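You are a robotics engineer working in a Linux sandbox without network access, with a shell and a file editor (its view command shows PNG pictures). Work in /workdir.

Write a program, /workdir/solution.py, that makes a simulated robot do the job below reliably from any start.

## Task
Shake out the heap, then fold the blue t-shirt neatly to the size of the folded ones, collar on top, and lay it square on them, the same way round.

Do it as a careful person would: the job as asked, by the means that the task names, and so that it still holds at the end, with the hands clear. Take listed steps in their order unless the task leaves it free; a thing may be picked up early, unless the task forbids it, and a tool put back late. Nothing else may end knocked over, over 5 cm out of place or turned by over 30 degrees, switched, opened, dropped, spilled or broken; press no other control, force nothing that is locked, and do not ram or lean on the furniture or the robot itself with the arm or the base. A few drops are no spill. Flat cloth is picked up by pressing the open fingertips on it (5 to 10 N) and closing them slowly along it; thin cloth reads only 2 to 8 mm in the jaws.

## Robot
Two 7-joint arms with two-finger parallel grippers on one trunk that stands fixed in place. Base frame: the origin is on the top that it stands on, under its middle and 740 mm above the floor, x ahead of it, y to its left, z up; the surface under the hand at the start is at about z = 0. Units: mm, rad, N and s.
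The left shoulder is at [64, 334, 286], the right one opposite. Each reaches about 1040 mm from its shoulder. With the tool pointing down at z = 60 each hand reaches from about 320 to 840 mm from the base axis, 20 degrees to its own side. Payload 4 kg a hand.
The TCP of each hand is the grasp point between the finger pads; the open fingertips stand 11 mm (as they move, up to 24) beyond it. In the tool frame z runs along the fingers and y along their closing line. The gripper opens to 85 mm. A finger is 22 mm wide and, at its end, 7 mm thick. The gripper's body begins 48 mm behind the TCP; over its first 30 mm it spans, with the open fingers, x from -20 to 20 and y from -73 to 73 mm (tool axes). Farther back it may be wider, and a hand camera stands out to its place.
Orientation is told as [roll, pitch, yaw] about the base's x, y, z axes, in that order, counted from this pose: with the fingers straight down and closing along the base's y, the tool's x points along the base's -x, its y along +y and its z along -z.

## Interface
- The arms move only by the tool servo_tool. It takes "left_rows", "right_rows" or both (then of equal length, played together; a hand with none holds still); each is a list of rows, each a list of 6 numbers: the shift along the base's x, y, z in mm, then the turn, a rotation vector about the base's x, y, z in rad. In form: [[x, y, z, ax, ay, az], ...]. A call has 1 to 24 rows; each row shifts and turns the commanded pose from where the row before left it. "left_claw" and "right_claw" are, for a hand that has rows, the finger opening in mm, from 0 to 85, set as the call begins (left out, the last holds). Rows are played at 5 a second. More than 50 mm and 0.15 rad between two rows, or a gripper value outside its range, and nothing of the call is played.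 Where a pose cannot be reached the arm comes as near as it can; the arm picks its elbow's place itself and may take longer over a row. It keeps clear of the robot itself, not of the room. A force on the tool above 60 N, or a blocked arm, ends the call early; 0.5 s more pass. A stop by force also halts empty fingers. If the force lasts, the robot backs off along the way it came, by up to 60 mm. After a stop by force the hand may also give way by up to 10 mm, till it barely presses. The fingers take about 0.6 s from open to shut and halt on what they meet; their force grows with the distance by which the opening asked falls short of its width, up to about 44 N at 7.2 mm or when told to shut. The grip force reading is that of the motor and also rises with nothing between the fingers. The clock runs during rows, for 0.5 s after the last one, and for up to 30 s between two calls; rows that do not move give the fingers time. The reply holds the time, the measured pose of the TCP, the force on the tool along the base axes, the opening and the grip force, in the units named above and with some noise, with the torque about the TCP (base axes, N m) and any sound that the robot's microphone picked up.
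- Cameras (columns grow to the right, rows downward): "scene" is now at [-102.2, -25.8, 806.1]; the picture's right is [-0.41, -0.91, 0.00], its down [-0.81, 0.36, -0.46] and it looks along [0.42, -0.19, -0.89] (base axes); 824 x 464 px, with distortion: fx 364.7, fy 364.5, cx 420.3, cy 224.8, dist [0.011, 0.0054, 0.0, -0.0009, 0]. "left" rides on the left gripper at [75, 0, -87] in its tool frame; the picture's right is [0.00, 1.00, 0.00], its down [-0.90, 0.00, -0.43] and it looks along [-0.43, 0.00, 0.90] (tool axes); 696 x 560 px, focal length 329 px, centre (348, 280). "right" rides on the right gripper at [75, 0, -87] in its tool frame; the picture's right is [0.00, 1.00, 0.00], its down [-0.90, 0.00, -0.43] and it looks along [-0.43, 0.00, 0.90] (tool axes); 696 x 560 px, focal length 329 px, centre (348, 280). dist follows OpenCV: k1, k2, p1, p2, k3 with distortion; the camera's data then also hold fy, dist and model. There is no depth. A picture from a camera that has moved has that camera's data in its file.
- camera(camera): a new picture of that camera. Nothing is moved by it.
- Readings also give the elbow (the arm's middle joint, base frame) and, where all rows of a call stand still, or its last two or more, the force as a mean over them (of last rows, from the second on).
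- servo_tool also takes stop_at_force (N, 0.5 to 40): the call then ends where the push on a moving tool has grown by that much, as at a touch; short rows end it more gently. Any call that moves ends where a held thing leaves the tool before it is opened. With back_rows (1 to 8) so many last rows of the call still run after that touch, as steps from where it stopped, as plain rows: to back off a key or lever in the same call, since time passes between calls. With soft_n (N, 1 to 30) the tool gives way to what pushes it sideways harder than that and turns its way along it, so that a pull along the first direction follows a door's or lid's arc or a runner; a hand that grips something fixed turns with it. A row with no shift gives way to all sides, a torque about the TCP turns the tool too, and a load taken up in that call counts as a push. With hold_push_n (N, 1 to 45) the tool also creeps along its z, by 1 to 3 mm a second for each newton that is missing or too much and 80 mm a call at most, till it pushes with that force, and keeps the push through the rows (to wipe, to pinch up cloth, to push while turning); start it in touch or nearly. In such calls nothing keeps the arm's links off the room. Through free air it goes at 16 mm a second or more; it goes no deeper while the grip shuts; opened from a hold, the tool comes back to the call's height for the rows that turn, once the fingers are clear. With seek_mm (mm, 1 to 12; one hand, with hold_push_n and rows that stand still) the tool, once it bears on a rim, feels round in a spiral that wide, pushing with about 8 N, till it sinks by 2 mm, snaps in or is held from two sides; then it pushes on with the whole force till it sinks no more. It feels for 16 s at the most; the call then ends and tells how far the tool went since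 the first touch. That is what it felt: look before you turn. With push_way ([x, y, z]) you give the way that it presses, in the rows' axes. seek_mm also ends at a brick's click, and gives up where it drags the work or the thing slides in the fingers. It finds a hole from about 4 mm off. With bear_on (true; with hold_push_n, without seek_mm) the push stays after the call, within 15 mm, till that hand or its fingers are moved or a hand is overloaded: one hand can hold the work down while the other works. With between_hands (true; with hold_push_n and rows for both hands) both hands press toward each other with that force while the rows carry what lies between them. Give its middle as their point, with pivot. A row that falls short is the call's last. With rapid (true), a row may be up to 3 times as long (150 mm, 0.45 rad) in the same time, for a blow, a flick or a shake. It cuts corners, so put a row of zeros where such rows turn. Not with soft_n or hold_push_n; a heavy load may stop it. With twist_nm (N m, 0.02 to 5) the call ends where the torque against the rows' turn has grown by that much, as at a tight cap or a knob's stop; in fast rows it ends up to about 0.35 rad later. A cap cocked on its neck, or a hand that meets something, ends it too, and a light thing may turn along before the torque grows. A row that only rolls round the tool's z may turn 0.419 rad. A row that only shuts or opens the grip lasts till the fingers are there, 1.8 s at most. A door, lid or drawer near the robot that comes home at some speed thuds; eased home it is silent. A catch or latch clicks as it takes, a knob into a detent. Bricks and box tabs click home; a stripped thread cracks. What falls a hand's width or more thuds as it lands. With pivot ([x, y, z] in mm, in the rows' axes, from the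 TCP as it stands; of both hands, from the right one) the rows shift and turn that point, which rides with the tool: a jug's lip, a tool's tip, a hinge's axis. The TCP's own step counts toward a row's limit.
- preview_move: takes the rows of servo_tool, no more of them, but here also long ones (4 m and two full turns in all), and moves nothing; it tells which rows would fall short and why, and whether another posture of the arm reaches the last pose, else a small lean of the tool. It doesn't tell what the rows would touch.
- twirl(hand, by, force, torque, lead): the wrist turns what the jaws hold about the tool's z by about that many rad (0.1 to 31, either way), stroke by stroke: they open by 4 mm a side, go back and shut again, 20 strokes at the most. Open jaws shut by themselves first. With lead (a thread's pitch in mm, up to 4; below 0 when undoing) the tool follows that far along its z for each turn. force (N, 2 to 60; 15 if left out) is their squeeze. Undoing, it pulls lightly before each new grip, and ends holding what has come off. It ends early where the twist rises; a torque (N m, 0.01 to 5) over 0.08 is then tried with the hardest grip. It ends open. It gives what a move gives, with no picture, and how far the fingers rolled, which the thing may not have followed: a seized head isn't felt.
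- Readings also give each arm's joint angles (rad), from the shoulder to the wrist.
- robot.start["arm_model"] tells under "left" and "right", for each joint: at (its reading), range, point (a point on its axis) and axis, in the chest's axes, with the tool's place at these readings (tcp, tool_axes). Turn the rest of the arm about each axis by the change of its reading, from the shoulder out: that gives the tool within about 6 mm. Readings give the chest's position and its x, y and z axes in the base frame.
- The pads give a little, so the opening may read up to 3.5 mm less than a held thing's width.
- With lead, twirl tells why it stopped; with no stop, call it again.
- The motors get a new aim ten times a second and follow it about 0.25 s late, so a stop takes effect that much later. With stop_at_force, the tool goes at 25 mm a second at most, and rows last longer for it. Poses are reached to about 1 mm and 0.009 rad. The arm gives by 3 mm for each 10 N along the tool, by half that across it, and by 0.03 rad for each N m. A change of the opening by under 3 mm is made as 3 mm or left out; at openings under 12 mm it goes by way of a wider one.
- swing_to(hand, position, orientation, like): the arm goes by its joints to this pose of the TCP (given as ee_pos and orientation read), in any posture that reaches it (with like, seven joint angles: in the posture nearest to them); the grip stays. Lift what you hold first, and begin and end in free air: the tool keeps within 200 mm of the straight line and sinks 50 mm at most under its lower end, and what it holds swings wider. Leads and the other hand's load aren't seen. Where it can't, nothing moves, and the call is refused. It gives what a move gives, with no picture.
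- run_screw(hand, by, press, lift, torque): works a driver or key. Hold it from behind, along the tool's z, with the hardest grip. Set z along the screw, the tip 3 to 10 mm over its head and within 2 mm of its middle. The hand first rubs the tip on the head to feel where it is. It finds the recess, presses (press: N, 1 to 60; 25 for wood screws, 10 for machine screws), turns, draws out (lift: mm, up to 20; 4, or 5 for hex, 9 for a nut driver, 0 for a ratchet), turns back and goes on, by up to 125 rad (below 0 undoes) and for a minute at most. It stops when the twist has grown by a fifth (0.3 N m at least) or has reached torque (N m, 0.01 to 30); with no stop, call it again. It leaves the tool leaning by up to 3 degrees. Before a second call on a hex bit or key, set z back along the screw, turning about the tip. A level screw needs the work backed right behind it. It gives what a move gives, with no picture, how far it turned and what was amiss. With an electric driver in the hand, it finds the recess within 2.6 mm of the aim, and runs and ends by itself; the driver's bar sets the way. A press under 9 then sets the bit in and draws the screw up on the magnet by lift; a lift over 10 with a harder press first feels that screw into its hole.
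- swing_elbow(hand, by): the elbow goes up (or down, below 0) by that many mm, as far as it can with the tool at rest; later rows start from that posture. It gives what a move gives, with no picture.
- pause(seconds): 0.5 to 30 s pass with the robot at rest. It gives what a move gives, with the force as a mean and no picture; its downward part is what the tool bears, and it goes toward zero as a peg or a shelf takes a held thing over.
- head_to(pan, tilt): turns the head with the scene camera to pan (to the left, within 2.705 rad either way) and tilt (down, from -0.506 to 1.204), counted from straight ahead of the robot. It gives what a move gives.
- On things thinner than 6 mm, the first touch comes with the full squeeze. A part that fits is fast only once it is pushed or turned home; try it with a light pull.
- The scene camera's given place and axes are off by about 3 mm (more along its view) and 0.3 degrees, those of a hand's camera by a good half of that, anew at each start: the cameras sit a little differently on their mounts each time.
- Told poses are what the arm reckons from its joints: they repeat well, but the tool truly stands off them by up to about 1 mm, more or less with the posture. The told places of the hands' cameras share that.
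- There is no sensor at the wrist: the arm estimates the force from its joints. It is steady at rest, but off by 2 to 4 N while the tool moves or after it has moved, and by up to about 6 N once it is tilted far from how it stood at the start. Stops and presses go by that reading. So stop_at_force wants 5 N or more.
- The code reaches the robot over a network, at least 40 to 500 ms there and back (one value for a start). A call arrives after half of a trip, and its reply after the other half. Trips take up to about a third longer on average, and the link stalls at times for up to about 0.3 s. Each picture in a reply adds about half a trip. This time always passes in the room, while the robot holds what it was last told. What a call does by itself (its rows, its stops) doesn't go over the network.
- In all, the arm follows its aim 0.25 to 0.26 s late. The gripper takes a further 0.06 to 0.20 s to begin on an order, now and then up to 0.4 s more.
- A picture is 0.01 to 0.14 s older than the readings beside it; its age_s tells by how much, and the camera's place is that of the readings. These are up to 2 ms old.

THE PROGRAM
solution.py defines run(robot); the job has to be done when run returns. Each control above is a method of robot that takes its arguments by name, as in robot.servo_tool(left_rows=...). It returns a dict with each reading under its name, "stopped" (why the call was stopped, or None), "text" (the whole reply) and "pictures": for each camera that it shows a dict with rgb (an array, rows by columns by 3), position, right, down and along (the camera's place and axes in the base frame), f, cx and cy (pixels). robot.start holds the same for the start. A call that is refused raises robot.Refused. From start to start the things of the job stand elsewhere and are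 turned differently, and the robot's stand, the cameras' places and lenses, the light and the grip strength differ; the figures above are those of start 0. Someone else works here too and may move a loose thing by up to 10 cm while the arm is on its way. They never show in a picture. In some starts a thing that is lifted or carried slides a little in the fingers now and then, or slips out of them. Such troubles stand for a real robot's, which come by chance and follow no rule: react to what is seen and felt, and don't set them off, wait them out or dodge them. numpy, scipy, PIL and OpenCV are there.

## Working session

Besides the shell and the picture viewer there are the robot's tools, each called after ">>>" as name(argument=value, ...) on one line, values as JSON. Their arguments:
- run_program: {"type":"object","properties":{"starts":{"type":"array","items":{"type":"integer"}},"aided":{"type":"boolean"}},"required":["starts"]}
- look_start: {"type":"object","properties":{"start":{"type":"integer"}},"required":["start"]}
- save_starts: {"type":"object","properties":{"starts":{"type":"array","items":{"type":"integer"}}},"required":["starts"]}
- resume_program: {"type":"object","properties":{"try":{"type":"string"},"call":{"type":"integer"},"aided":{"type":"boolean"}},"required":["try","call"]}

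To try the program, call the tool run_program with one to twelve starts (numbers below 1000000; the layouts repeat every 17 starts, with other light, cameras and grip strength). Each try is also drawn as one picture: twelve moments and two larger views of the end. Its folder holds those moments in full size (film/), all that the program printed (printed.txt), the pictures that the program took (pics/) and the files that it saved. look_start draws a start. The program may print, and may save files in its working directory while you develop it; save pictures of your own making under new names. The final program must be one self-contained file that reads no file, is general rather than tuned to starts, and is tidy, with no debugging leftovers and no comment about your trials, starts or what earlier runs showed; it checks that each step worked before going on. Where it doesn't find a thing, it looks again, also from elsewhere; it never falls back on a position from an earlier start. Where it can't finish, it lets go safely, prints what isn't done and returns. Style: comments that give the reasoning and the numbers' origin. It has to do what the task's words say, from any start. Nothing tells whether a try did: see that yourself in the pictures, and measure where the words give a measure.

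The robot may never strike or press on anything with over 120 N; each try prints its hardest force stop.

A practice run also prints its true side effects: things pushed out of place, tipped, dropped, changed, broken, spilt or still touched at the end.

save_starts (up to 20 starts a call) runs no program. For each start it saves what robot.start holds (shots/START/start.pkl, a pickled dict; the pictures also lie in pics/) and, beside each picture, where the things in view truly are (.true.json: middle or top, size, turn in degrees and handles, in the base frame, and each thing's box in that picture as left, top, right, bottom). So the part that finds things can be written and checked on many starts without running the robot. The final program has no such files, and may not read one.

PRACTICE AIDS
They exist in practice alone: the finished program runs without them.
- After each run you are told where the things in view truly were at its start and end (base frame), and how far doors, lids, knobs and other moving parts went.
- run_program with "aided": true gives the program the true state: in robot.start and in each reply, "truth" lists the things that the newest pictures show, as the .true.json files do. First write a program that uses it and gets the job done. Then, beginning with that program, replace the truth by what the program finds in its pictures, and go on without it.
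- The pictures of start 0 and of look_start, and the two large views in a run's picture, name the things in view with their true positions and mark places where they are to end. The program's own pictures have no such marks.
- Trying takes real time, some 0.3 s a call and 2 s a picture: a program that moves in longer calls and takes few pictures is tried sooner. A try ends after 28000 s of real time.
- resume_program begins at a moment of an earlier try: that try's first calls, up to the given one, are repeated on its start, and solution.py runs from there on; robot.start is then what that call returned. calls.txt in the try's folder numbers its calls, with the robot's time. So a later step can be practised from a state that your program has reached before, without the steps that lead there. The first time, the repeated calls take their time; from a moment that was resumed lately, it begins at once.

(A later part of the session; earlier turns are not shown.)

>>> run_program(starts=[34,35,36,37,38,39,40,41,42,43,44,45], aided=true)

```text
start 34: the program ran to its end; ended at 395 s after 204 calls; force stops 0; side effects: none; picture: runs/027_start34/film.png
truly, at the start (base frame, mm): blue t-shirt middle [231.0, -206.0, 36.0], its own corners (two of the hem, then the upper outer ends) [[226.0, -132.0, 1.0], [256.0, -178.0, 2.0], [241.0, -306.0, 1.0], [162.0, -161.0, 5.0]], the middle of its top edge [223.0, -239.0, 52.0], 17% lying open; red bead middle [245.0, -600.0, 23.0], turned 90.0 degrees; white bead middle [245.0, -540.0, 23.0], turned 90.0 degrees; lure parts board middle [150.0, -570.0, 14.0], turned 90.0 degrees
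truly, at the end (base frame, mm): blue t-shirt middle [472.0, -79.0, 15.0], its own corners (two of the hem, then the upper outer ends) [[475.0, -305.0, 12.0], [523.0, -67.0, 48.0], [373.0, -18.0, 7.0], [487.0, -28.0, 21.0]], the middle of its top edge [402.0, 59.0, 9.0], 33% lying open; folded blue t-shirt middle [379.0, 307.0, 31.0], turned 100.0 degrees; folded blue t-shirt middle [368.0, 295.0, 10.0], turned 98.0 degrees; white bead middle [245.0, -540.0, 23.0], turned 90.0 degrees; red bead middle [245.0, -600.0, 23.0], turned 90.0 degrees; lure propeller middle [183.0, -570.0, 26.0], turned 90.0 degrees
calls 204 t 394.7 real 3901

start 35: the program ran to its end; ended at 312 s after 140 calls; force stops 0; side effects: none; picture: runs/027_start35/film.png
truly, at the start (base frame, mm): blue t-shirt middle [234.0, -219.0, 36.0], its own corners (two of the hem, then the upper outer ends) [[312.0, -222.0, 2.0], [232.0, -244.0, 5.0], [232.0, -120.0, 1.0], [295.0, -290.0, 2.0]], the middle of its top edge [148.0, -165.0, 5.0], 17% lying open; white bead middle [245.0, -540.0, 23.0], turned 90.0 degrees; red bead middle [245.0, -600.0, 23.0], turned 90.0 degrees; folded blue t-shirt middle [348.0, 193.0, 31.0], turned 99.0 degrees; lure parts board middle [150.0, -570.0, 14.0], turned 90.0 degrees; folded blue t-shirt middle [337.0, 181.0, 10.0], turned 97.0 degrees; striped lure body middle [57.0, -540.0, 36.0], turned 90.0 degrees
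truly, at the end (base frame, mm): blue t-shirt middle [349.0, 188.0, 54.0], its own corners (two of the hem, then the upper outer ends) [[249.0, 67.0, 27.0], [267.0, 287.0, 38.0], [304.0, 195.0, 55.0], [276.0, 110.0, 56.0]], the middle of its top edge [232.0, 179.0, 37.0], 30% lying open; folded blue t-shirt middle [353.0, 194.0, 31.0], turned 99.0 degrees; folded blue t-shirt middle [341.0, 182.0, 10.0], turned 96.0 degrees; white bead middle [245.0, -540.0, 23.0], turned 90.0 degrees; red bead middle [245.0, -600.0, 23.0], turned 90.0 degrees; lure propeller middle [183.0, -570.0, 26.0], turned 90.0 degrees
calls 140 t 311.9 real 3113

start 36: the program ran to its end; ended at 459 s after 229 calls; force stops 0; side effects: none; picture: runs/027_start36/film.png
truly, at the start (base frame, mm): blue t-shirt middle [231.0, -206.0, 36.0], its own corners (two of the hem, then the upper outer ends) [[226.0, -132.0, 1.0], [256.0, -178.0, 2.0], [241.0, -306.0, 1.0], [162.0, -161.0, 5.0]], the middle of its top edge [223.0, -239.0, 52.0], 17% lying open; white bead middle [245.0, -540.0, 23.0], turned 90.0 degrees; lure parts board middle [150.0, -570.0, 14.0], turned 90.0 degrees; lure propeller middle [120.0, -570.0, 26.0], turned 90.0 degrees
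truly, at the end (base frame, mm): blue t-shirt middle [352.0, -118.0, 32.0], its own corners (two of the hem, then the upper outer ends) [[390.0, -319.0, 7.0], [374.0, -268.0, 42.0], [285.0, -57.0, 11.0], [406.0, -7.0, 1.0]], the middle of its top edge [394.0, -26.0, 30.0], 24% lying open; folded blue t-shirt middle [384.0, 298.0, 31.0], turned 85.0 degrees; folded blue t-shirt middle [375.0, 299.0, 10.0], turned 82.0 degrees; white bead middle [245.0, -540.0, 23.0], turned 90.0 degrees; red bead middle [245.0, -600.0, 23.0], turned 90.0 degrees; lure propeller middle [183.0, -570.0, 26.0], turned 90.0 degrees
calls 229 t 458.9 real 4178

start 37: the program ran to its end; ended at 360 s after 172 calls; force stops 0; side effects: none; picture: runs/027_start37/film.png
truly, at the start (base frame, mm): blue t-shirt middle [184.0, -169.0, 36.0], its own corners (two of the hem, then the upper outer ends) [[262.0, -172.0, 2.0], [182.0, -194.0, 5.0], [182.0, -70.0, 1.0], [245.0, -240.0, 2.0]], the middle of its top edge [98.0, -115.0, 5.0], 17% lying open
truly, at the end (base frame, mm): blue t-shirt middle [309.0, -92.0, 24.0], its own corners (two of the hem, then the upper outer ends) [[437.0, -263.0, 9.0], [313.0, -117.0, 68.0], [379.0, 31.0, 5.0], [306.0, -151.0, 43.0]], the middle of its top edge [272.0, 23.0, 9.0], 26% lying open; folded blue t-shirt middle [276.0, 384.0, 31.0], turned 89.0 degrees; folded blue t-shirt middle [267.0, 382.0, 10.0], turned 86.0 degrees; white bead middle [195.0, -490.0, 23.0], turned 90.0 degrees; red bead middle [195.0, -550.0, 23.0], turned 90.0 degrees
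calls 172 t 360.3 real 3964

start 38: the program ran to its end; ended at 377 s after 172 calls; force stops 0; side effects: none; picture: runs/027_start38/film.png
truly, at the start (base frame, mm): blue t-shirt middle [231.0, -206.0, 36.0], its own corners (two of the hem, then the upper outer ends) [[226.0, -132.0, 1.0], [256.0, -178.0, 2.0], [241.0, -306.0, 1.0], [162.0, -161.0, 5.0]], the middle of its top edge [223.0, -239.0, 52.0], 17% lying open; red bead middle [245.0, -600.0, 23.0], turned 90.0 degrees; white bead middle [245.0, -540.0, 23.0], turned 90.0 degrees; lure propeller middle [183.0, -570.0, 26.0], turned 90.0 degrees; lure parts board middle [150.0, -570.0, 14.0], turned 90.0 degrees; folded blue t-shirt middle [329.0, 254.0, 31.0], turned 85.0 degrees; folded blue t-shirt middle [320.0, 255.0, 10.0], turned 83.0 degrees
truly, at the end (base frame, mm): blue t-shirt middle [337.0, -129.0, 25.0], its own corners (two of the hem, then the upper outer ends) [[326.0, -247.0, 14.0], [301.0, -243.0, 22.0], [316.0, -69.0, 41.0], [355.0, -97.0, 11.0]], the middle of its top edge [398.0, 6.0, 7.0], 24% lying open; folded blue t-shirt middle [329.0, 254.0, 31.0], turned 85.0 degrees; folded blue t-shirt middle [320.0, 255.0, 10.0], turned 83.0 degrees; white bead middle [245.0, -540.0, 23.0], turned 90.0 degrees; red bead middle [245.0, -600.0, 23.0], turned 90.0 degrees; lure propeller middle [183.0, -570.0, 26.0], turned 90.0 degrees
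calls 172 t 376.5 real 3645

start 39: the program ran to its end; ended at 322 s after 157 calls; force stops 0; side effects: none; picture: runs/027_start39/film.png
truly, at the start (base frame, mm): blue t-shirt middle [254.0, -202.0, 36.0], its own corners (two of the hem, then the upper outer ends) [[176.0, -198.0, 2.0], [256.0, -176.0, 5.0], [256.0, -300.0, 1.0], [193.0, -130.0, 2.0]], the middle of its top edge [340.0, -256.0, 5.0], 17% lying open; red bead middle [245.0, -600.0, 23.0], turned 90.0 degrees; white bead middle [245.0, -540.0, 23.0], turned 90.0 degrees; lure parts board middle [150.0, -570.0, 14.0], turned 90.0 degrees; folded blue t-shirt middle [376.0, 249.0, 31.0], turned 101.0 degrees
truly, at the end (base frame, mm): blue t-shirt middle [388.0, 253.0, 56.0], its own corners (two of the hem, then the upper outer ends) [[300.0, 169.0, 56.0], [270.0, 344.0, 45.0], [337.0, 264.0, 53.0], [362.0, 172.0, 73.0]], the middle of its top edge [274.0, 220.0, 44.0], 29% lying open; folded blue t-shirt middle [385.0, 251.0, 31.0], turned 102.0 degrees; folded blue t-shirt middle [373.0, 238.0, 10.0], turned 99.0 degrees; white bead middle [245.0, -540.0, 23.0], turned 90.0 degrees; red bead middle [245.0, -600.0, 23.0], turned 90.0 degrees; lure propeller middle [183.0, -570.0, 26.0], turned 90.0 degrees
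calls 157 t 322.0 real 3147

start 40: the program ran to its end; ended at 280 s after 141 calls; force stops 0; side effects: none; picture: runs/027_start40/film.png
truly, at the start (base frame, mm): blue t-shirt middle [234.0, -219.0, 36.0], its own corners (two of the hem, then the upper outer ends) [[312.0, -222.0, 2.0], [232.0, -244.0, 5.0], [232.0, -120.0, 1.0], [295.0, -290.0, 2.0]], the middle of its top edge [148.0, -165.0, 5.0], 17% lying open; red bead middle [245.0, -600.0, 23.0], turned 90.0 degrees; white bead middle [245.0, -540.0, 23.0], turned 90.0 degrees; lure parts board middle [150.0, -570.0, 14.0], turned 90.0 degrees
truly, at the end (base frame, mm): blue t-shirt middle [329.0, 194.0, 55.0], its own corners (two of the hem, then the upper outer ends) [[213.0, 180.0, 49.0], [249.0, 294.0, 51.0], [315.0, 201.0, 54.0], [305.0, 169.0, 66.0]], the middle of its top edge [212.0, 230.0, 43.0], 29% lying open; folded blue t-shirt middle [320.0, 193.0, 31.0], turned 75.0 degrees; white bead middle [245.0, -540.0, 23.0], turned 90.0 degrees; folded blue t-shirt middle [310.0, 194.0, 10.0], turned 72.0 degrees; red bead middle [245.0, -600.0, 23.0], turned 90.0 degrees; lure propeller middle [183.0, -570.0, 26.0], turned 90.0 degrees
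calls 141 t 280.2 real 2765

start 41: the program ran to its end; ended at 473 s after 206 calls; force stops 0; side effects: none; picture: runs/027_start41/film.png
truly, at the start (base frame, mm): blue t-shirt middle [234.0, -218.0, 36.0], its own corners (two of the hem, then the upper outer ends) [[312.0, -222.0, 2.0], [232.0, -244.0, 5.0], [232.0, -120.0, 1.0], [295.0, -290.0, 2.0]], the middle of its top edge [148.0, -165.0, 5.0], 17% lying open; white bead middle [245.0, -540.0, 23.0], turned 90.0 degrees; red bead middle [245.0, -600.0, 23.0], turned 90.0 degrees; lure parts board middle [150.0, -570.0, 14.0], turned 90.0 degrees
truly, at the end (base frame, mm): blue t-shirt middle [361.0, -130.0, 31.0], its own corners (two of the hem, then the upper outer ends) [[318.0, -269.0, 6.0], [376.0, -297.0, 17.0], [364.0, -44.0, 1.0], [303.0, -77.0, 28.0]], the middle of its top edge [339.0, -53.0, 27.0], 22% lying open; folded blue t-shirt middle [331.0, 308.0, 31.0], turned 79.0 degrees; folded blue t-shirt middle [321.0, 312.0, 10.0], turned 76.0 degrees; white bead middle [245.0, -540.0, 23.0], turned 90.0 degrees; red bead middle [245.0, -600.0, 23.0], turned 90.0 degrees; lure propeller middle [183.0, -570.0, 26.0], turned 90.0 degrees
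calls 206 t 472.3 real 4221

start 42: the program ran to its end; ended at 421 s after 223 calls; force stops 0; side effects: none; picture: runs/027_start42/film.png
truly, at the start (base frame, mm): blue t-shirt middle [234.0, -219.0, 36.0], its own corners (two of the hem, then the upper outer ends) [[312.0, -222.0, 2.0], [232.0, -244.0, 5.0], [232.0, -120.0, 1.0], [295.0, -290.0, 2.0]], the middle of its top edge [148.0, -165.0, 5.0], 17% lying open; white bead middle [245.0, -540.0, 23.0], turned 90.0 degrees; red bead middle [245.0, -600.0, 23.0], turned 90.0 degrees; lure propeller middle [183.0, -570.0, 26.0], turned 90.0 degrees; lure parts board middle [150.0, -570.0, 14.0], turned 90.0 degrees; striped lure body middle [57.0, -540.0, 36.0], turned 90.0 degrees
truly, at the end (base frame, mm): blue t-shirt middle [354.0, -153.0, 26.0], its own corners (two of the hem, then the upper outer ends) [[373.0, -87.0, 46.0], [371.0, -196.0, 82.0], [281.0, -235.0, 14.0], [305.0, -103.0, 10.0]], the middle of its top edge [444.0, -93.0, 6.0], 21% lying open; folded blue t-shirt middle [322.0, 318.0, 31.0], turned 102.0 degrees; folded blue t-shirt middle [311.0, 306.0, 10.0], turned 100.0 degrees; white bead middle [245.0, -540.0, 23.0], turned 90.0 degrees; red bead middle [245.0, -600.0, 23.0], turned 90.0 degrees; lure propeller middle [183.0, -570.0, 26.0], turned 90.0 degrees
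calls 223 t 420.9 real 4034

start 43: the program ran to its end; ended at 388 s after 171 calls; force stops 0; side effects: none; picture: runs/027_start43/film.png
truly, at the start (base frame, mm): blue t-shirt middle [254.0, -202.0, 36.0], its own corners (two of the hem, then the upper outer ends) [[176.0, -198.0, 2.0], [256.0, -176.0, 5.0], [256.0, -300.0, 1.0], [193.0, -130.0, 2.0]], the middle of its top edge [340.0, -255.0, 5.0], 17% lying open; white bead middle [245.0, -540.0, 23.0], turned 90.0 degrees; red bead middle [245.0, -600.0, 23.0], turned 90.0 degrees; folded blue t-shirt middle [332.0, 232.0, 31.0], turned 83.0 degrees; folded blue t-shirt middle [322.0, 235.0, 10.0], turned 80.0 degrees
truly, at the end (base frame, mm): blue t-shirt middle [326.0, -130.0, 23.0], its own corners (two of the hem, then the upper outer ends) [[286.0, -259.0, 11.0], [263.0, -265.0, 23.0], [276.0, -108.0, 10.0], [389.0, -94.0, 2.0]], the middle of its top edge [373.0, 21.0, 30.0], 28% lying open; folded blue t-shirt middle [332.0, 232.0, 31.0], turned 83.0 degrees; folded blue t-shirt middle [322.0, 235.0, 10.0], turned 80.0 degrees; white bead middle [245.0, -540.0, 23.0], turned 90.0 degrees; red bead middle [245.0, -600.0, 23.0], turned 90.0 degrees; lure propeller middle [183.0, -570.0, 26.0], turned 90.0 degrees
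calls 171 t 388.3 real 3749

start 44: the program ran to its end; ended at 483 s after 217 calls; force stops 0; side effects: none; picture: runs/027_start44/film.png
truly, at the start (base frame, mm): blue t-shirt middle [181.0, -156.0, 36.0], its own corners (two of the hem, then the upper outer ends) [[176.0, -82.0, 1.0], [206.0, -128.0, 2.0], [191.0, -256.0, 1.0], [112.0, -111.0, 5.0]], the middle of its top edge [173.0, -189.0, 52.0], 17% lying open
truly, at the end (base frame, mm): blue t-shirt middle [343.0, 224.0, 54.0], its own corners (two of the hem, then the upper outer ends) [[267.0, 103.0, 3.0], [244.0, 297.0, 51.0], [322.0, 211.0, 48.0], [262.0, 187.0, 55.0]], the middle of its top edge [213.0, 235.0, 43.0], 30% lying open; folded blue t-shirt middle [335.0, 239.0, 31.0], turned 94.0 degrees; folded blue t-shirt middle [323.0, 232.0, 10.0], turned 91.0 degrees; white bead middle [195.0, -490.0, 23.0], turned 90.0 degrees; red bead middle [195.0, -550.0, 23.0], turned 90.0 degrees
calls 217 t 482.7 real 4028

start 45: the program ran to its end; ended at 365 s after 169 calls; force stops 0; side effects: none; picture: runs/027_start45/film.png
truly, at the start (base frame, mm): blue t-shirt middle [254.0, -202.0, 36.0], its own corners (two of the hem, then the upper outer ends) [[176.0, -198.0, 2.0], [256.0, -176.0, 5.0], [256.0, -300.0, 1.0], [193.0, -130.0, 2.0]], the middle of its top edge [340.0, -256.0, 5.0], 17% lying open; white bead middle [245.0, -540.0, 23.0], turned 90.0 degrees; red bead middle [245.0, -600.0, 23.0], turned 90.0 degrees; lure parts board middle [150.0, -570.0, 14.0], turned 90.0 degrees; lure propeller middle [120.0, -570.0, 26.0], turned 90.0 degrees; striped lure body middle [57.0, -540.0, 36.0], turned 90.0 degrees
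truly, at the end (base frame, mm): blue t-shirt middle [357.0, 311.0, 54.0], its own corners (two of the hem, then the upper outer ends) [[254.0, 240.0, 44.0], [263.0, 415.0, 49.0], [329.0, 352.0, 60.0], [316.0, 276.0, 61.0]], the middle of its top edge [236.0, 328.0, 42.0], 31% lying open; folded blue t-shirt middle [352.0, 307.0, 31.0], turned 87.0 degrees; folded blue t-shirt middle [343.0, 307.0, 10.0], turned 84.0 degrees; white bead middle [245.0, -540.0, 23.0], turned 90.0 degrees; red bead middle [245.0, -600.0, 23.0], turned 90.0 degrees; lure propeller middle [183.0, -570.0, 26.0], turned 90.0 degrees
calls 169 t 364.7 real 3430
```

```bash
cd /workdir; cat > dev/sum.sh <<'E'
#!/bin/bash
for d in $(ls -d runs/$1* | sort -t t -k3 -n); do echo "--- $d"; awk '/^#[0-9]+ [a-z_]+ t [0-9]/{t=$4} /^(length|diagonal|laid|check|Starting|While|Not done|The shirt|pile moved|Traceback|[A-Za-z]*Error)/{ if ($1=="length") printf "L%d ",$2; else print "[" t "] " $0}' $d/log.txt | sed 's/array//g; s/np.float[0-9]*//g; s/near\/collar\/sleeve//; s/\.[0-9]\{3,\}//g; s/  */ /g' | cut -c1-170; done
E
chmod +x dev/sum.sh; dev/sum.sh 027
```

```text
--- runs/027_start34
L270 L468 [91.8] diagonal 0 -1 [269.7 -19.9] 47 105104.0
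[121.9] laid [418.5 76.3] 0.8 print 9784.0 [3. 9. 5.] grips [([173.6, 91.3]), ([115.7, 445.5])]
[154.2] laid [373.1 82.8] 1.9 print 0.0 [ 5. 37. 18.] grips [([176.5, 101.7]), ([127.6, 465.6])]
[185.4] laid [426.1 68.3] -5.9 print 5928.0 [ 6. 49. 4.] grips [([148. , 66.8]), ([138.7, 433.7])]
[214.3] laid [429.8 84.3] -5.8 print 0.0 [ 4. 34. 56.] grips [([109.6, 86.3]), ([144.1, 449.4])]
[245.8] laid [445.5 63.2] -8.9 print 5752.0 [ 7. 36. 58.] grips [([106.1, 60. ]), ([148.4, 422.7])]
L468 [305.0] diagonal 4 -1 [339.1 96.3] 52 75476.0
L441 [357.8] diagonal 2 -1 [317.2 57. ] 47 84964.0
[381.4] laid [313.7 241.4] 41.6 print 0.0 [ 35. 209. 31.] grips [([ 38.7, 377.6]), ([-233.6, 602.1])]
[386.2] Starting again: no cloth where a corner should be.
[394.7] Not done: the shirt is not folded on the pile.
--- runs/027_start35
L273 L498 [94.6] diagonal 0 -1 [257. -51.4] 44 114016.0
[122.7] laid [392.9 44.4] 5.3 print 0.0 [ 2. 12. 3.] grips [([189.4, 106.8]), ([103. , 454.1])]
[156.5] laid [384.5 34. ] -1.2 print 8760.0 [3. 6. 3.] grips [([189.6, 74.2]), ([143.5, 441. ])]
[191.1] laid [378.6 37.1] -0.9 print 0.0 [ 2. 6. 17.] grips [([188.8, 77.8]), ([153.3, 445.2])]
[192.8] laid [424.5 36.1] 0.2 print 0.0 [2. 5. 0.] grips [([186.7, 77.7]), ([150.3, 445.8])]
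[309.0] check over [14.9 21.1 6.5 4.4] print off [-18.7 -22.9] 7680.0
[311.9] The shirt lies folded on the pile.
--- runs/027_start36
L270 L474 [92.8] diagonal 1 -1 [272.8 -8.6] 50 111520.0
[123.1] laid [413.6 78.8] 2.4 print 9128.0 [ 2. 11. 9.] grips [([178. , 100.6]), ([111. , 451.7])]
[150.1] laid [437.9 73.7] -9.8 print 0.0 [ 5. 13. 0.] grips [([136.9, 65.3]), ([164.9, 429.5])]
[151.4] laid [435.5 86.4] 0.5 print 0.0 [ 4. 22. 0.] grips [([143.5, 79.1]), ([168.6, 442.8])]
[184.3] laid [445.9 62.9] -8.9 print 8312.0 [12. 23. 7.] grips [([142.1, 54.5]), ([147.5, 422.5])]
[214.0] laid [432.4 88.5] -8.7 print 0.0 [ 2. 15. 24.] grips [([146.5, 80.9]), ([161.6, 446.8])]
[216.0] laid [441.7 96.9] -1.2 print 0.0 [ 2. 18. 10.] grips [([143.9, 86.5]), ([166.8, 451.2])]
[247.8] laid [439.6 62.7] -5.9 print 7552.0 [12. 11. 0.] grips [([126.2, 63.5]), ([132. , 429.1])]
L510 [312.5] diagonal 2 -1 [319.3 44.3] 50 99420.0
[341.8] laid [429.8 79.5] -0.5 print 7016.0 [11. 24. 71.] grips [([166.4, 91.8]), ([116.9, 445. ])]
[373.1] laid [441.2 88.4] -8.8 print 0.0 [ 3. 20. 83.] grips [([105.1, 86.7]), ([138.3, 450.3])]
[389.2] laid [453.8 80.1] -9.8 print 0.0 [ 4. 17. 82.] grips [([93.2, 78.8]), ([131.5, 442.9])]
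[404.6] laid [464.5 86.4] -6.8 print 0.0 [ 7. 26. 81.] grips [([80.3, 89.8]), ([ 98.3, 457. ])]
[436.9] laid [480.5 77.2] -12.0 print 4032.0 [ 4. 33. 54.] grips [([49.1, 81. ]), ([141.7, 436.1])]
[444.2] Starting again: the shirt would not lie flat.
[458.9] Not done: the shirt is not folded on the pile.
--- runs/027_start37
L303 L498 [98.3] diagonal 1 -1 [320. 62.7] 44 71708.0
L495 [157.0] diagonal 4 -1 [333.7 78.9] 40 91196.0
L408 L486 [239.7] diagonal 1 1 [ 408.4 -376. ] 149 57396.0
L534 [308.1] diagonal 1 -1 [286.5 39.5] 45 92320.0
[334.9] laid [641.1 286.3] -16.3 print 0.0 [ 56. 247. 0.] grips [([ -0.3, 270.3]), ([ 47.2, 620.2])]
[343.1] Starting again: the shirt would not lie flat.
[360.3] Not done: the shirt is not folded on the pile.
--- runs/027_start38
L267 L486 [100.8] diagonal 1 -1 [276.4 -18.6] 46 114444.0
[130.1] laid [397.7 64. ] 3.4 print 10412.0 [11. 7. 0.] grips [([189.5, 90.7]), ([114.3, 442.2])]
[165.2] laid [424.4 80.6] -8.2 print 0.0 [ 8. 20. 7.] grips [([139.6, 76.3]), ([160.1, 443.3])]
[213.2] laid [404.7 56.3] -2.0 print 8092.0 [ 3. 10. 37.] grips [([162.5, 65.9]), ([129. , 433.4])]
[249.7] laid [393.2 85.4] -4.9 print 0.0 [ 2. 35. 52.] grips [([150.4, 87.4]), ([170.6, 453.3])]
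[281.2] laid [385.9 74.1] -2.0 print 6896.0 [ 3. 50. 84.] grips [([129.1, 84.8]), ([153.5, 449.2])]
L489 [346.3] diagonal 2 1 [ 518. -375.7] 172 84880.0
[361.0] Starting again: the shirt would not lie flat.
[376.5] Not done: the shirt is not folded on the pile.
--- runs/027_start39
L234 L483 [89.6] diagonal 1 -1 [272.3 -19.4] 55 100244.0
[115.2] laid [356.8 105.8] 19.7 print 9016.0 [ 3. 64. 29.] grips [([182.8, 194.4]), ([ 11.5, 508.3])]
[147.0] laid [350.6 68.7] 2.9 print 0.0 [ 7. 17. 25.] grips [([153. , 91.1]), ([138.3, 456.4])]
[148.4] laid [422.5 67.8] 0.5 print 0.0 [ 6. 17. 6.] grips [([155.6, 90.9]), ([136.5, 456.4])]
[181.5] laid [427.5 60.3] -5.2 print 8008.0 [ 7. 14. 0.] grips [([157.6, 62.8]), ([133.5, 431.5])]
[214.7] laid [436.8 80.3] -7.5 print 0.0 [ 5. 13. 24.] grips [([155. , 76.3]), ([151.8, 445.6])]
[216.2] laid [434.8 88.1] -0.3 print 0.0 [ 3. 13. 20.] grips [([163.2, 84.3]), ([161.4, 453.3])]
[319.5] check over [ 3. 15.6 -2. 11.6] print off [-17.4 -9.7] 7524.0
[322.0] The shirt lies folded on the pile.
--- runs/027_start40
L294 L492 [88.1] diagonal 1 -1 [273.3 -59.6] 43 102916.0
[114.6] laid [418.6 70.4] -0.2 print 0.0 [ 4. 5. 26.] grips [([177.1, 105.4]), ([125.3, 460. ])]
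[142.7] laid [357.5 42.9] -0.5 print 7168.0 [ 5. 12. 34.] grips [([195.2, 76.4]), ([169.6, 442.9])]
[171.0] laid [396.6 53.9] -2.1 print 0.0 [ 3. 4. 18.] grips [([170.9, 83.2]), ([150.4, 450.4])]
[172.2] laid [430.1 52.6] -0.1 print 0.0 [2. 4. 0.] grips [([167.5, 81.6]), ([147.9, 448.9])]
[277.4] check over [ 2.4 13.7 -4.5 9.5] print off [-5.2 -3.9] 7372.0
[280.2] The shirt lies folded on the pile.
--- runs/027_start41
L279 L474 [110.8] diagonal 1 -1 [332.9 19.7] 50 74780.0
L363 L420 L501 [235.2] diagonal 0 1 [ 273.8 -325. ] 140 106096.0
L498 [306.8] diagonal 0 -1 [299.9 -5.2] 41 109556.0
[339.4] laid [373.1 106.2] 12.4 print 9460.0 [32. 52. 15.] grips [([185.6, 162.2]), ([ 55.7, 499.9])]
[374.6] laid [349.4 94.7] 0.0 print 0.0 [ 6. 28. 23.] grips [([149.2, 107. ]), ([116.7, 473.7])]
[407.7] laid [374.7 68.5] -3.4 print 4696.0 [ 6. 6. 20.] grips [([185. , 70.6]), ([136.9, 440.6])]
[441.1] laid [433. 70.4] -9.0 print 0.0 [12. 19. 9.] grips [([133.6, 63.9]), ([152. , 430.8])]
[443.3] laid [406. 81.9] 5.0 print 0.0 [ 4. 21. 6.] grips [([157.8, 89.6]), ([144.5, 456.1])]
[453.4] Starting again: the shirt would not lie flat.
[472.3] Not done: the shirt is not folded on the pile.
--- runs/027_start42
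L0 L300 L507 [111.3] diagonal 1 -1 [330.3 -14.5] 39 83076.0
[138.3] laid [388. 93.3] 10.7 print 0.0 [ 2. 34. 15.] grips [([181.5, 145.3]), ([ 62.8, 484.2])]
[169.6] laid [348.3 65.1] 4.4 print 8412.0 [ 2. 42. 38.] grips [([208.6, 96.5]), ([138.6, 458.7])]
[197.8] laid [425.9 84.6] -8.5 print 0.0 [ 4. 41. 39.] grips [([119.7, 82.8]), ([170.9, 444.8])]
[227.6] laid [470.4 56.5] -14.6 print 6804.0 [10. 38. 66.] grips [([77.6, 54.3]), ([160.3, 410.6])]
[255.8] laid [445.2 67.3] -5.7 print 0.0 [ 4. 27. 82.] grips [([107.5, 71.4]), ([136.4, 436.1])]
L450 [318.4] diagonal 3 -1 [351.9 77.7] 52 60712.0
L438 L486 [391.3] diagonal 1 1 [ 477.1 -377.4] 178 83172.0
[405.0] Starting again: the shirt would not lie flat.
[420.9] Not done: the shirt is not folded on the pile.
--- runs/027_start43
L237 L486 [106.8] diagonal 0 -1 [265.5 8.6] 51 104036.0
[137.0] laid [434.6 87.9] 0.5 print 9400.0 [2. 9. 0.] grips [([157.1, 109.4]), ([101.2, 462.3])]
[173.8] laid [424.4 80.4] -7.2 print 0.0 [ 8. 19. 0.] grips [([164.4, 80.2]), ([156.7, 448.9])]
[176.0] laid [416.4 84.5] 0.2 print 0.0 [ 4. 15. 0.] grips [([176.9, 85.7]), ([168.3, 453.7])]
[209.2] laid [413.7 73.5] -3.9 print 7120.0 [ 3. 18. 27.] grips [([159.2, 81.6]), ([143.5, 449.2])]
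[244.5] laid [415.8 57.1] -8.1 print 0.0 [13. 15. 31.] grips [([120.2, 59.5]), ([177.6, 420. ])]
[246.6] laid [425.7 62.4] -0.7 print 0.0 [16. 12. 22.] grips [([119.3, 63. ]), ([183.1, 422.1])]
[283.8] laid [409.4 63.5] -3.1 print 5232.0 [ 3. 19. 14.] grips [([155.1, 74.2]), ([136.1, 442.5])]
L498 [357.2] diagonal 2 -1 [335.7 63.4] 50 89352.0
[371.4] Starting again: the shirt would not lie flat.
[388.3] Not done: the shirt is not folded on the pile.
--- runs/027_start44
L432 L486 [108.8] diagonal 3 1 [ 445.2 -368.8] 166 65364.0
L492 [165.1] diagonal 3 -1 [430.2 32.9] 26 65524.0
L519 [225.0] diagonal 3 1 [ 267.6 -328.1] 136 92212.0
L489 [282.7] diagonal 1 -1 [218.8 -19.5] 49 106848.0
[311.3] laid [367.1 90.8] 4.4 print 9668.0 [3. 4. 0.] grips [([192.2, 91.2]), ([112. , 442.9])]
[354.0] laid [410.9 94.5] -6.8 print 0.0 [ 7. 15. 0.] grips [([149.6, 62.2]), ([147.5, 432.9])]
[355.9] laid [417.1 99.6] -0.8 print 0.0 [ 4. 13. 0.] grips [([149.1, 65.8]), ([151.9, 437.4])]
[474.2] check over [28.7 -2.1 9.5 7.5] print off [-11.3 -14.9] 8300.0
[477.0] Starting again: the shirt does not lie square on the pile.
[482.7] Not done: the shirt is not folded on the pile.
--- runs/027_start45
L246 L489 [97.6] diagonal 1 -1 [295.9 -24.5] 44 103188.0
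[124.3] laid [357.4 92.1] 19.7 print 9564.0 [ 4. 47. 36.] grips [([186.1, 178.9]), ([ 15.2, 496.2])]
[155.3] laid [329.2 72.6] 5.6 print 0.0 [ 6. 17. 47.] grips [([199.1, 107.5]), ([139.5, 469.2])]
[172.1] laid [358.6 65.5] 4.5 print 0.0 [ 6. 30. 18.] grips [([173.2, 94.9]), ([119.6, 457.3])]
[205.5] laid [450.9 74. ] -8.9 print 7540.0 [ 7. 15. 17.] grips [([133.5, 68.2]), ([145.6, 438.3])]
[238.3] laid [435.9 71. ] -7.4 print 0.0 [ 5. 10. 9.] grips [([132.3, 69.5]), ([147.2, 436.8])]
[239.7] laid [425.4 81. ] 2.0 print 0.0 [ 2. 14. 6.] grips [([144.6, 83.8]), ([147.6, 452.2])]
[357.3] check over [15.7 27.9 1.4 2.7] print off [-11.8 -20.1] 7836.0
[360.1] Starting again: the shirt does not lie square on the pile.
[364.7] Not done: the shirt is not folded on the pile.
```

```bash
cd /workdir; ls; ls dev; wc -l src/*.py; cat src/a_core.py
```

```text
dev
pics
runs
shots
solution.py
src
start0
b.sh
base.py
build.py
crop.py
dry.py
e1.py
e2.py
e3.py
e4.py
e5.py
e6.py
e7.py
e8.py
e9.py
f1.py
f2.py
fake.py
geo.py
kin.py
load.py
pick.py
res.sh
show.py
src_v1
src_v2
src_v3
src_v4
src_v5
stages.txt
sum.sh
tail.py
top.py
var.py
x1.py
x2.py
x3.py
x4.py
x5.py
x6.py
xlib.py
  349 src/a_core.py
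  135 src/b_shape.py
  438 src/c_job.py
  922 total
import cv2
import numpy as np
from scipy import ndimage, optimize
from scipy.spatial.transform import Rotation

HANDS = ('left', 'right')
OTHER = {'left': 'right', 'right': 'left'}
SIDE = {'left': 1.0, 'right': -1.0}
UP = np.array([0.0, 0.0, 1.0])
LEVEL_TOOL = np.diag([-1.0, 1.0, -1.0])
ELBOW_UP = [-0.5, 0.5, -0.5, 1.5, -0.3, 1.3, 1.6]
EMPTY = 0.6
TIP = 24.0
HAND_CAMERA = np.array([75.0, 0.0, -87.0 - TIP])


class Trouble(Exception):
    """A step did not work; the shirt has to be put down and looked at again."""


def unit(v):
    v = np.asarray(v, float)
    return v / np.linalg.norm(v)


def at(xy, z):
    return np.array([xy[0], xy[1], z], float)


def frame(fingers, camera):
    z = unit(fingers)
    x = unit(np.asarray(camera, float) - z * np.dot(camera, z))
    return np.stack([x, np.cross(z, x), z], 1)


def heading(angle):
    return np.array([np.cos(angle), np.sin(angle)])


def bearing(way):
    return np.degrees(np.arctan2(way[1], way[0]))


def downward(azimuth, tilt=0.0):
    """Fingers down, camera on the side of azimuth, wrist leaning away from that side (degrees)."""
    side = at(heading(np.radians(azimuth)), 0)
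    return frame(np.sin(np.radians(tilt)) * side - np.cos(np.radians(tilt)) * UP, side)


def inward(hand, tilt, ahead=0.0):
    """Camera toward the other arm; the wrist leans outward by tilt and away from the robot by ahead (degrees)."""
    lean = np.tan(np.radians([ahead, SIDE[hand] * tilt]))
    return frame(-at(lean, 1), [0, -SIDE[hand], 0])


def between(a, b):
    return np.r_[b[0] - a[0], Rotation.from_matrix(b[1] @ a[1].T).as_rotvec()]


def tcp(pose):
    return pose[0] - TIP * pose[1][:, 2], pose[1]


def subdivide(paths, step, turn=0.13):
    """Cuts the hands' paths into equally many rows. A pose without an orientation keeps the one before."""
    lines = {hand: path[:1] for hand, path in paths.items()}
    for poses in list(zip(*paths.values()))[1:]:
        legs = {}
        for hand, (p, r) in zip(paths, poses):
            legs[hand] = between(lines[hand][-1], (np.asarray(p, float), lines[hand][-1][1] if r is None else r))
        count = max(max(np.linalg.norm(d[:3]) / step, np.linalg.norm(d[3:]) / turn) for d in legs.values())
        count = max(1, int(np.ceil(count)))
        for hand, leg in legs.items():
            p, r = lines[hand][-1]
            lines[hand] += [(p + k * leg[:3], Rotation.from_rotvec(k * leg[3:]).as_matrix() @ r)
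                            for k in np.arange(1, count + 1) / count]
    return lines


def lean_table():
    angle, around = np.meshgrid(np.radians(np.arange(0, 80, 1.5)), np.radians(np.arange(0, 360, 15)), indexing='ij')
    return Rotation.from_rotvec((angle[..., None] * np.dstack([np.cos(around), np.sin(around), 0 * around])).reshape(-1, 3))


LEANS = lean_table().as_matrix()


class Arms:
    def __init__(self, robot):
        self.robot = robot
        self.last = robot.start
        self.aim = {h: self.pose(h) for h in HANDS}
        self.holding = set()
        model = robot.start['arm_model']
        self.shoulder = {h: np.add(model[h]['point'][1], robot.start['chest position']) for h in HANDS}
        chain = model['left']['point'][1::2] + [model['left']['tcp']]
        self.links = np.linalg.norm(np.diff(chain, axis=0), axis=1) + [0, 0, TIP]

    def pose(self, hand):
        turn = Rotation.from_euler('xyz', self.last[hand + '_orientation']).as_matrix() @ LEVEL_TOOL
        return self.last[hand + '_ee_pos'] + TIP * turn[:, 2], turn

    def place(self, hand):
        return self.pose(hand)[0]

    def has_cloth(self, hand):
        return self.last[hand + '_opening'] > EMPTY

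    def check_hold(self):
        empty = {hand for hand in self.holding if not self.has_cloth(hand)}
        self.holding -= empty
        if empty:
            raise Trouble(f'the cloth left the {" and the ".join(empty)} hand')

    def reachable(self, hand, place, turns):
        """The first of these orientations in which the arm gets to the place with its elbow up."""
        upper, fore, tool = self.links
        fingers = turns[:, :, 2]
        line = place - tool * fingers - self.shoulder[hand]
        reach = np.linalg.norm(line, axis=1, keepdims=True)
        along = line / reach
        up = UP - along * along[:, 2:]
        up /= np.linalg.norm(up, axis=1, keepdims=True)
        part = (reach ** 2 + upper ** 2 - fore ** 2) / (2 * reach)
        forearm = (line - part * along - np.sqrt(np.maximum(upper ** 2 - part ** 2, 0)) * up) / fore
        fits = (reach[:, 0] > 295) & (reach[:, 0] < 705) & ((forearm * fingers).sum(1) > np.cos(1.88))
        if not fits.any():
            raise Trouble(f'{place.round()} is out of the {hand} arm\'s reach')
        return turns[np.argmax(fits)]

    def commanded(self, hand):
        (p, r), (q, s) = self.pose(hand), self.aim[hand]
        near = np.linalg.norm(p - q) < 5 and Rotation.from_matrix(r @ s.T).magnitude() < 0.03
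        return (q, s) if near else (p, r)

    def move(self, paths, claw=None, step=45.0, slack=15.0, **options):
        poses = subdivide({h: [self.commanded(h)] + path for h, path in paths.items()}, step)
        poses = {h: line[:1] + [(p, self.reachable(h, p, r @ LEANS)) for p, r in line[1:]] for h, line in poses.items()}
        poses = subdivide(poses, step + 1, 0.148)
        if claw is not None:
            options.update({hand + '_claw': claw for hand in paths})
        for first in range(0, len(next(iter(poses.values()))) - 1, 24):
            parts = {h: line[first:first + 25] for h, line in poses.items()}
            rows = {h + '_rows': [between(tcp(a), tcp(b)).tolist() for a, b in zip(part, part[1:])]
                    for h, part in parts.items()}
            self.last = self.robot.servo_tool(**rows, **options)
            self.aim.update({h: part[-1] for h, part in parts.items()})
            if self.last['stopped']:
                raise Trouble(f'a move was stopped: {self.last["stopped"]}')
            self.check_hold()
            for hand in paths:
                if np.linalg.norm(self.place(hand) - self.aim[hand][0]) > slack:
                    raise Trouble(f'the {hand} hand fell short of {self.aim[hand][0].round()}')

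    def go(self, hand, place, turn=None, **options):
        self.move({hand: [(place, turn)]}, **options)

    def still(self, hands, count, claw=None, **options):
        options.update({hand + '_rows': [[0.0] * 6] * count for hand in hands})
        if claw is not None:
            options.update({hand + '_claw': claw for hand in hands})
        self.last = self.robot.servo_tool(**options)

    def close(self, hand):
        self.still([hand], 1, claw=0)
        if self.has_cloth(hand):
            self.holding.add(hand)
        return hand in self.holding

    def open(self, hands, claw):
        self.holding -= set(hands)
        self.still(hands, 1, claw=claw)

    def upright(self, hand, spot, azimuth, lean):
        """How to stand over a spot with both fingertips level and the camera about at azimuth (degrees)."""
        options = sorted(((yaw, tilt) for yaw in range(-90, 91, 15) for tilt in range(-45, 46, 3)),
                         key=lambda o: abs(o[0]) + abs(o[1] - lean))
        turns = np.array([downward(azimuth + yaw, tilt) for yaw, tilt in options])
        return self.reachable(hand, at(spot, 3), turns)

    def pinch(self, spots, middle, lean=9, stack=0):
        """Takes flat cloth at hand: (place, azimuth of the camera). After a miss it tries nearer to middle."""
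        spots = dict(spots)
        for claw, push in ((32, 6), (40, 8), (48, 10)):
            turns = {h: self.upright(h, p, azimuth, lean) for h, (p, azimuth) in spots.items()}
            low = {h: stack + 3 + 11 * abs(turn[2, 0]) for h, turn in turns.items()}
            self.move({h: [(at(p, low[h] + z), turns[h]) for z in (80, 32, 14, 0)] for h, (p, _) in spots.items()}, claw=claw)
            self.still(spots, 3, hold_push_n=push, push_way=[0, 0, -1])
            self.still(spots, 3, claw=0, hold_push_n=push, push_way=[0, 0, -1])
            self.holding |= {h for h in spots if self.last[h + '_opening'] > 1.5}
            spots = {h: (p + 7 * unit(middle - p), azimuth) for h, (p, azimuth) in spots.items() if h not in self.holding}
            if not spots:
                return
            self.open(spots, claw)
            self.move({h: [(self.place(h) + 60 * UP, None)] for h in spots})
        raise Trouble('the cloth could not be pinched')

    def shake(self, mm):
        rows = [[0, 0, k * mm, 0, 0, 0] for k in (-1, 0, 1, 0, -1, 0, 1, 0)]
        self.last = self.robot.servo_tool(rapid=True, **{hand + '_rows': rows for hand in self.holding})
        self.check_hold()

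    def let_go(self, hands, claw=28):
        self.open(hands, claw)
        self.move({h: [(self.place(h) - 30 * self.pose(h)[1][:, 2], None), (self.place(h) + 130 * UP, None)]
                   for h in hands})

    def swing(self, hand, place, turn):
        turn = self.reachable(hand, place, turn @ LEANS)
        angles = Rotation.from_matrix(turn @ LEVEL_TOOL).as_euler('xyz')
        try:
            self.last = self.robot.swing_to(hand=hand, position=tcp((place, turn))[0].tolist(),
                                            orientation=angles.tolist(), like=ELBOW_UP)
            self.aim[hand] = (np.asarray(place, float), turn)
        except self.robot.Refused:
            self.go(hand, place, turn)


def disc(radius):
    return cv2.getStructuringElement(cv2.MORPH_ELLIPSE, (2 * radius + 1, 2 * radius + 1))


def opened(mask, radius):
    return cv2.morphologyEx(mask.astype(np.uint8), cv2.MORPH_OPEN, disc(radius)) > 0


def closed(mask, radius):
    return cv2.morphologyEx(mask.astype(np.uint8), cv2.MORPH_CLOSE, disc(radius)) > 0


def blobs(mask, least):
    labels, count = ndimage.label(mask)
    sizes = np.bincount(labels.ravel())[1:]
    return [labels == k + 1 for k in np.argsort(-sizes) if sizes[k] >= least]


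def largest(mask, name):
    found = blobs(mask, 1000)
    if not found:
        raise Trouble(f'{name} is not seen')
    return found[0]


SHIRT_STEP = np.array([0.18, 0.355])
CELL = 2.0
CORNER = np.array([-60.0, -640.0])
PLAN = CORNER + CELL * np.moveaxis(np.mgrid[0:400, 0:720], 0, -1)
X, Y = PLAN[..., 0], PLAN[..., 1]


def lookup(plan, points, outside=0.0):
    cells = np.moveaxis((np.asarray(points) - CORNER) / CELL, -1, 0)
    return ndimage.map_coordinates(plan.astype(np.float32), cells, order=1, cval=outside)


def grown(mask, mm):
    return ndimage.distance_transform_edt(~mask) * CELL <= mm


class View:
    def __init__(self, picture, table_hue=None, shift=(0, 0)):
        self.picture = picture
        self.origin = picture['position'] + at(shift, 0)
        self.axes = np.array([picture['right'], picture['down'], picture['along']], float)
        light = np.log(cv2.GaussianBlur(picture['rgb'].astype(np.float32), (0, 0), 1.0) + 4)
        self.light = light.mean(2)
        self.hue = np.stack([light[..., 1] - light[..., 0], light[..., 2] - light[..., 1]], -1)
        if table_hue is not None:
            self.shade(table_hue)

    def shade(self, table_hue):
        green, blue = np.moveaxis(self.hue - table_hue.astype(np.float32), -1, 0)
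        self.blue = np.minimum(green + blue - SHIRT_STEP.sum() / 2, np.minimum(green + 0.04, blue - 0.1) * 2)
        self.table = (np.abs(green) < 0.11) & (np.abs(blue) < 0.12)

    def pixels(self, points):
        p = self.picture
        x, y, depth = np.moveaxis((points - self.origin) @ self.axes.T, -1, 0)
        x, y = x / np.maximum(depth, 1.0), y / np.maximum(depth, 1.0)
        if p.get('dist') is not None:
            k1, k2, p1, p2, k3 = p['dist']
            r = np.minimum(x * x + y * y, 4.0)
            x, y = x * k + 2 * p1 * x * y + p2 * (r + 2 * x * x), y * k + p1 * (r + 2 * y * y) + 2 * p2 * x * y
        u = np.where(depth > 1, p['cx'] + p['f'] * x, -1e4)
        return u, p['cy'] + p.get('fy', p['f']) * y, depth

    def sample(self, image, points, outside):
        u, v, _ = self.pixels(points)
        return ndimage.map_coordinates(image.astype(np.float32), [v, u], order=1, cval=outside)

    def plan(self, image, z=0.0, outside=0.0):
        return self.sample(image, np.dstack([PLAN, np.full(X.shape, z)]), outside)

    def table_top(self):
        return largest(opened(self.plan(self.table) > 0.5, 3), 'the table')

    def cloth(self):
        return ndimage.binary_fill_holes(closed(opened(self.blue > 0, 1), 2))

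    def hanging(self):
        """The cloth that comes into the picture from above."""
        cloth = self.cloth()
        top = np.zeros_like(cloth)
        top[:3] = cloth[:3]
        return ndimage.binary_propagation(top, mask=cloth)

    def off(self, mask, points):
        gap = self.sample(ndimage.distance_transform_edt(~mask), points, 1e3)
        return gap * self.pixels(points)[2] / self.picture['f']

    def printed(self):
        """The print: whatever is ringed by the shirt's blue and is lighter than it."""
        cloth = self.cloth()
        if not cloth.any():
            return cloth
        return cloth & (self.blue < -0.05) & (self.light > np.median(self.light[cloth]) + 0.15)


class Eyes:
    def __init__(self, robot):
        self.robot = robot
        self.table_hue = {}
        self.shift = {}
        self.head = None

    def look(self, camera):
        picture = self.robot.camera(camera=camera)['pictures'][camera]
        return View(picture, self.table_hue.get(camera), self.shift.get(camera, (0, 0)))

    def scene(self, pan, tilt):
        if self.head != (pan, tilt):
            self.robot.head_to(pan=pan, tilt=tilt)
            self.head = (pan, tilt)
        return self.look('scene')

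    def calibrate(self, camera, view, table):
        u, v, _ = view.pixels(np.c_[PLAN[table], np.zeros(table.sum())])
        rows, columns = view.light.shape
        free = rows if camera == 'scene' else 0.55 * rows
        seen = (u >= 0) & (u < columns) & (v >= 0) & (v < free)
        hues = view.hue[v[seen].astype(int), u[seen].astype(int)]
        hue = np.median(hues, 0)
        for _ in range(3):
            hue = np.median(hues[np.abs(hues - hue).max(1) < 0.12], 0)
        self.table_hue[camera] = hue
        view.shade(hue)
```

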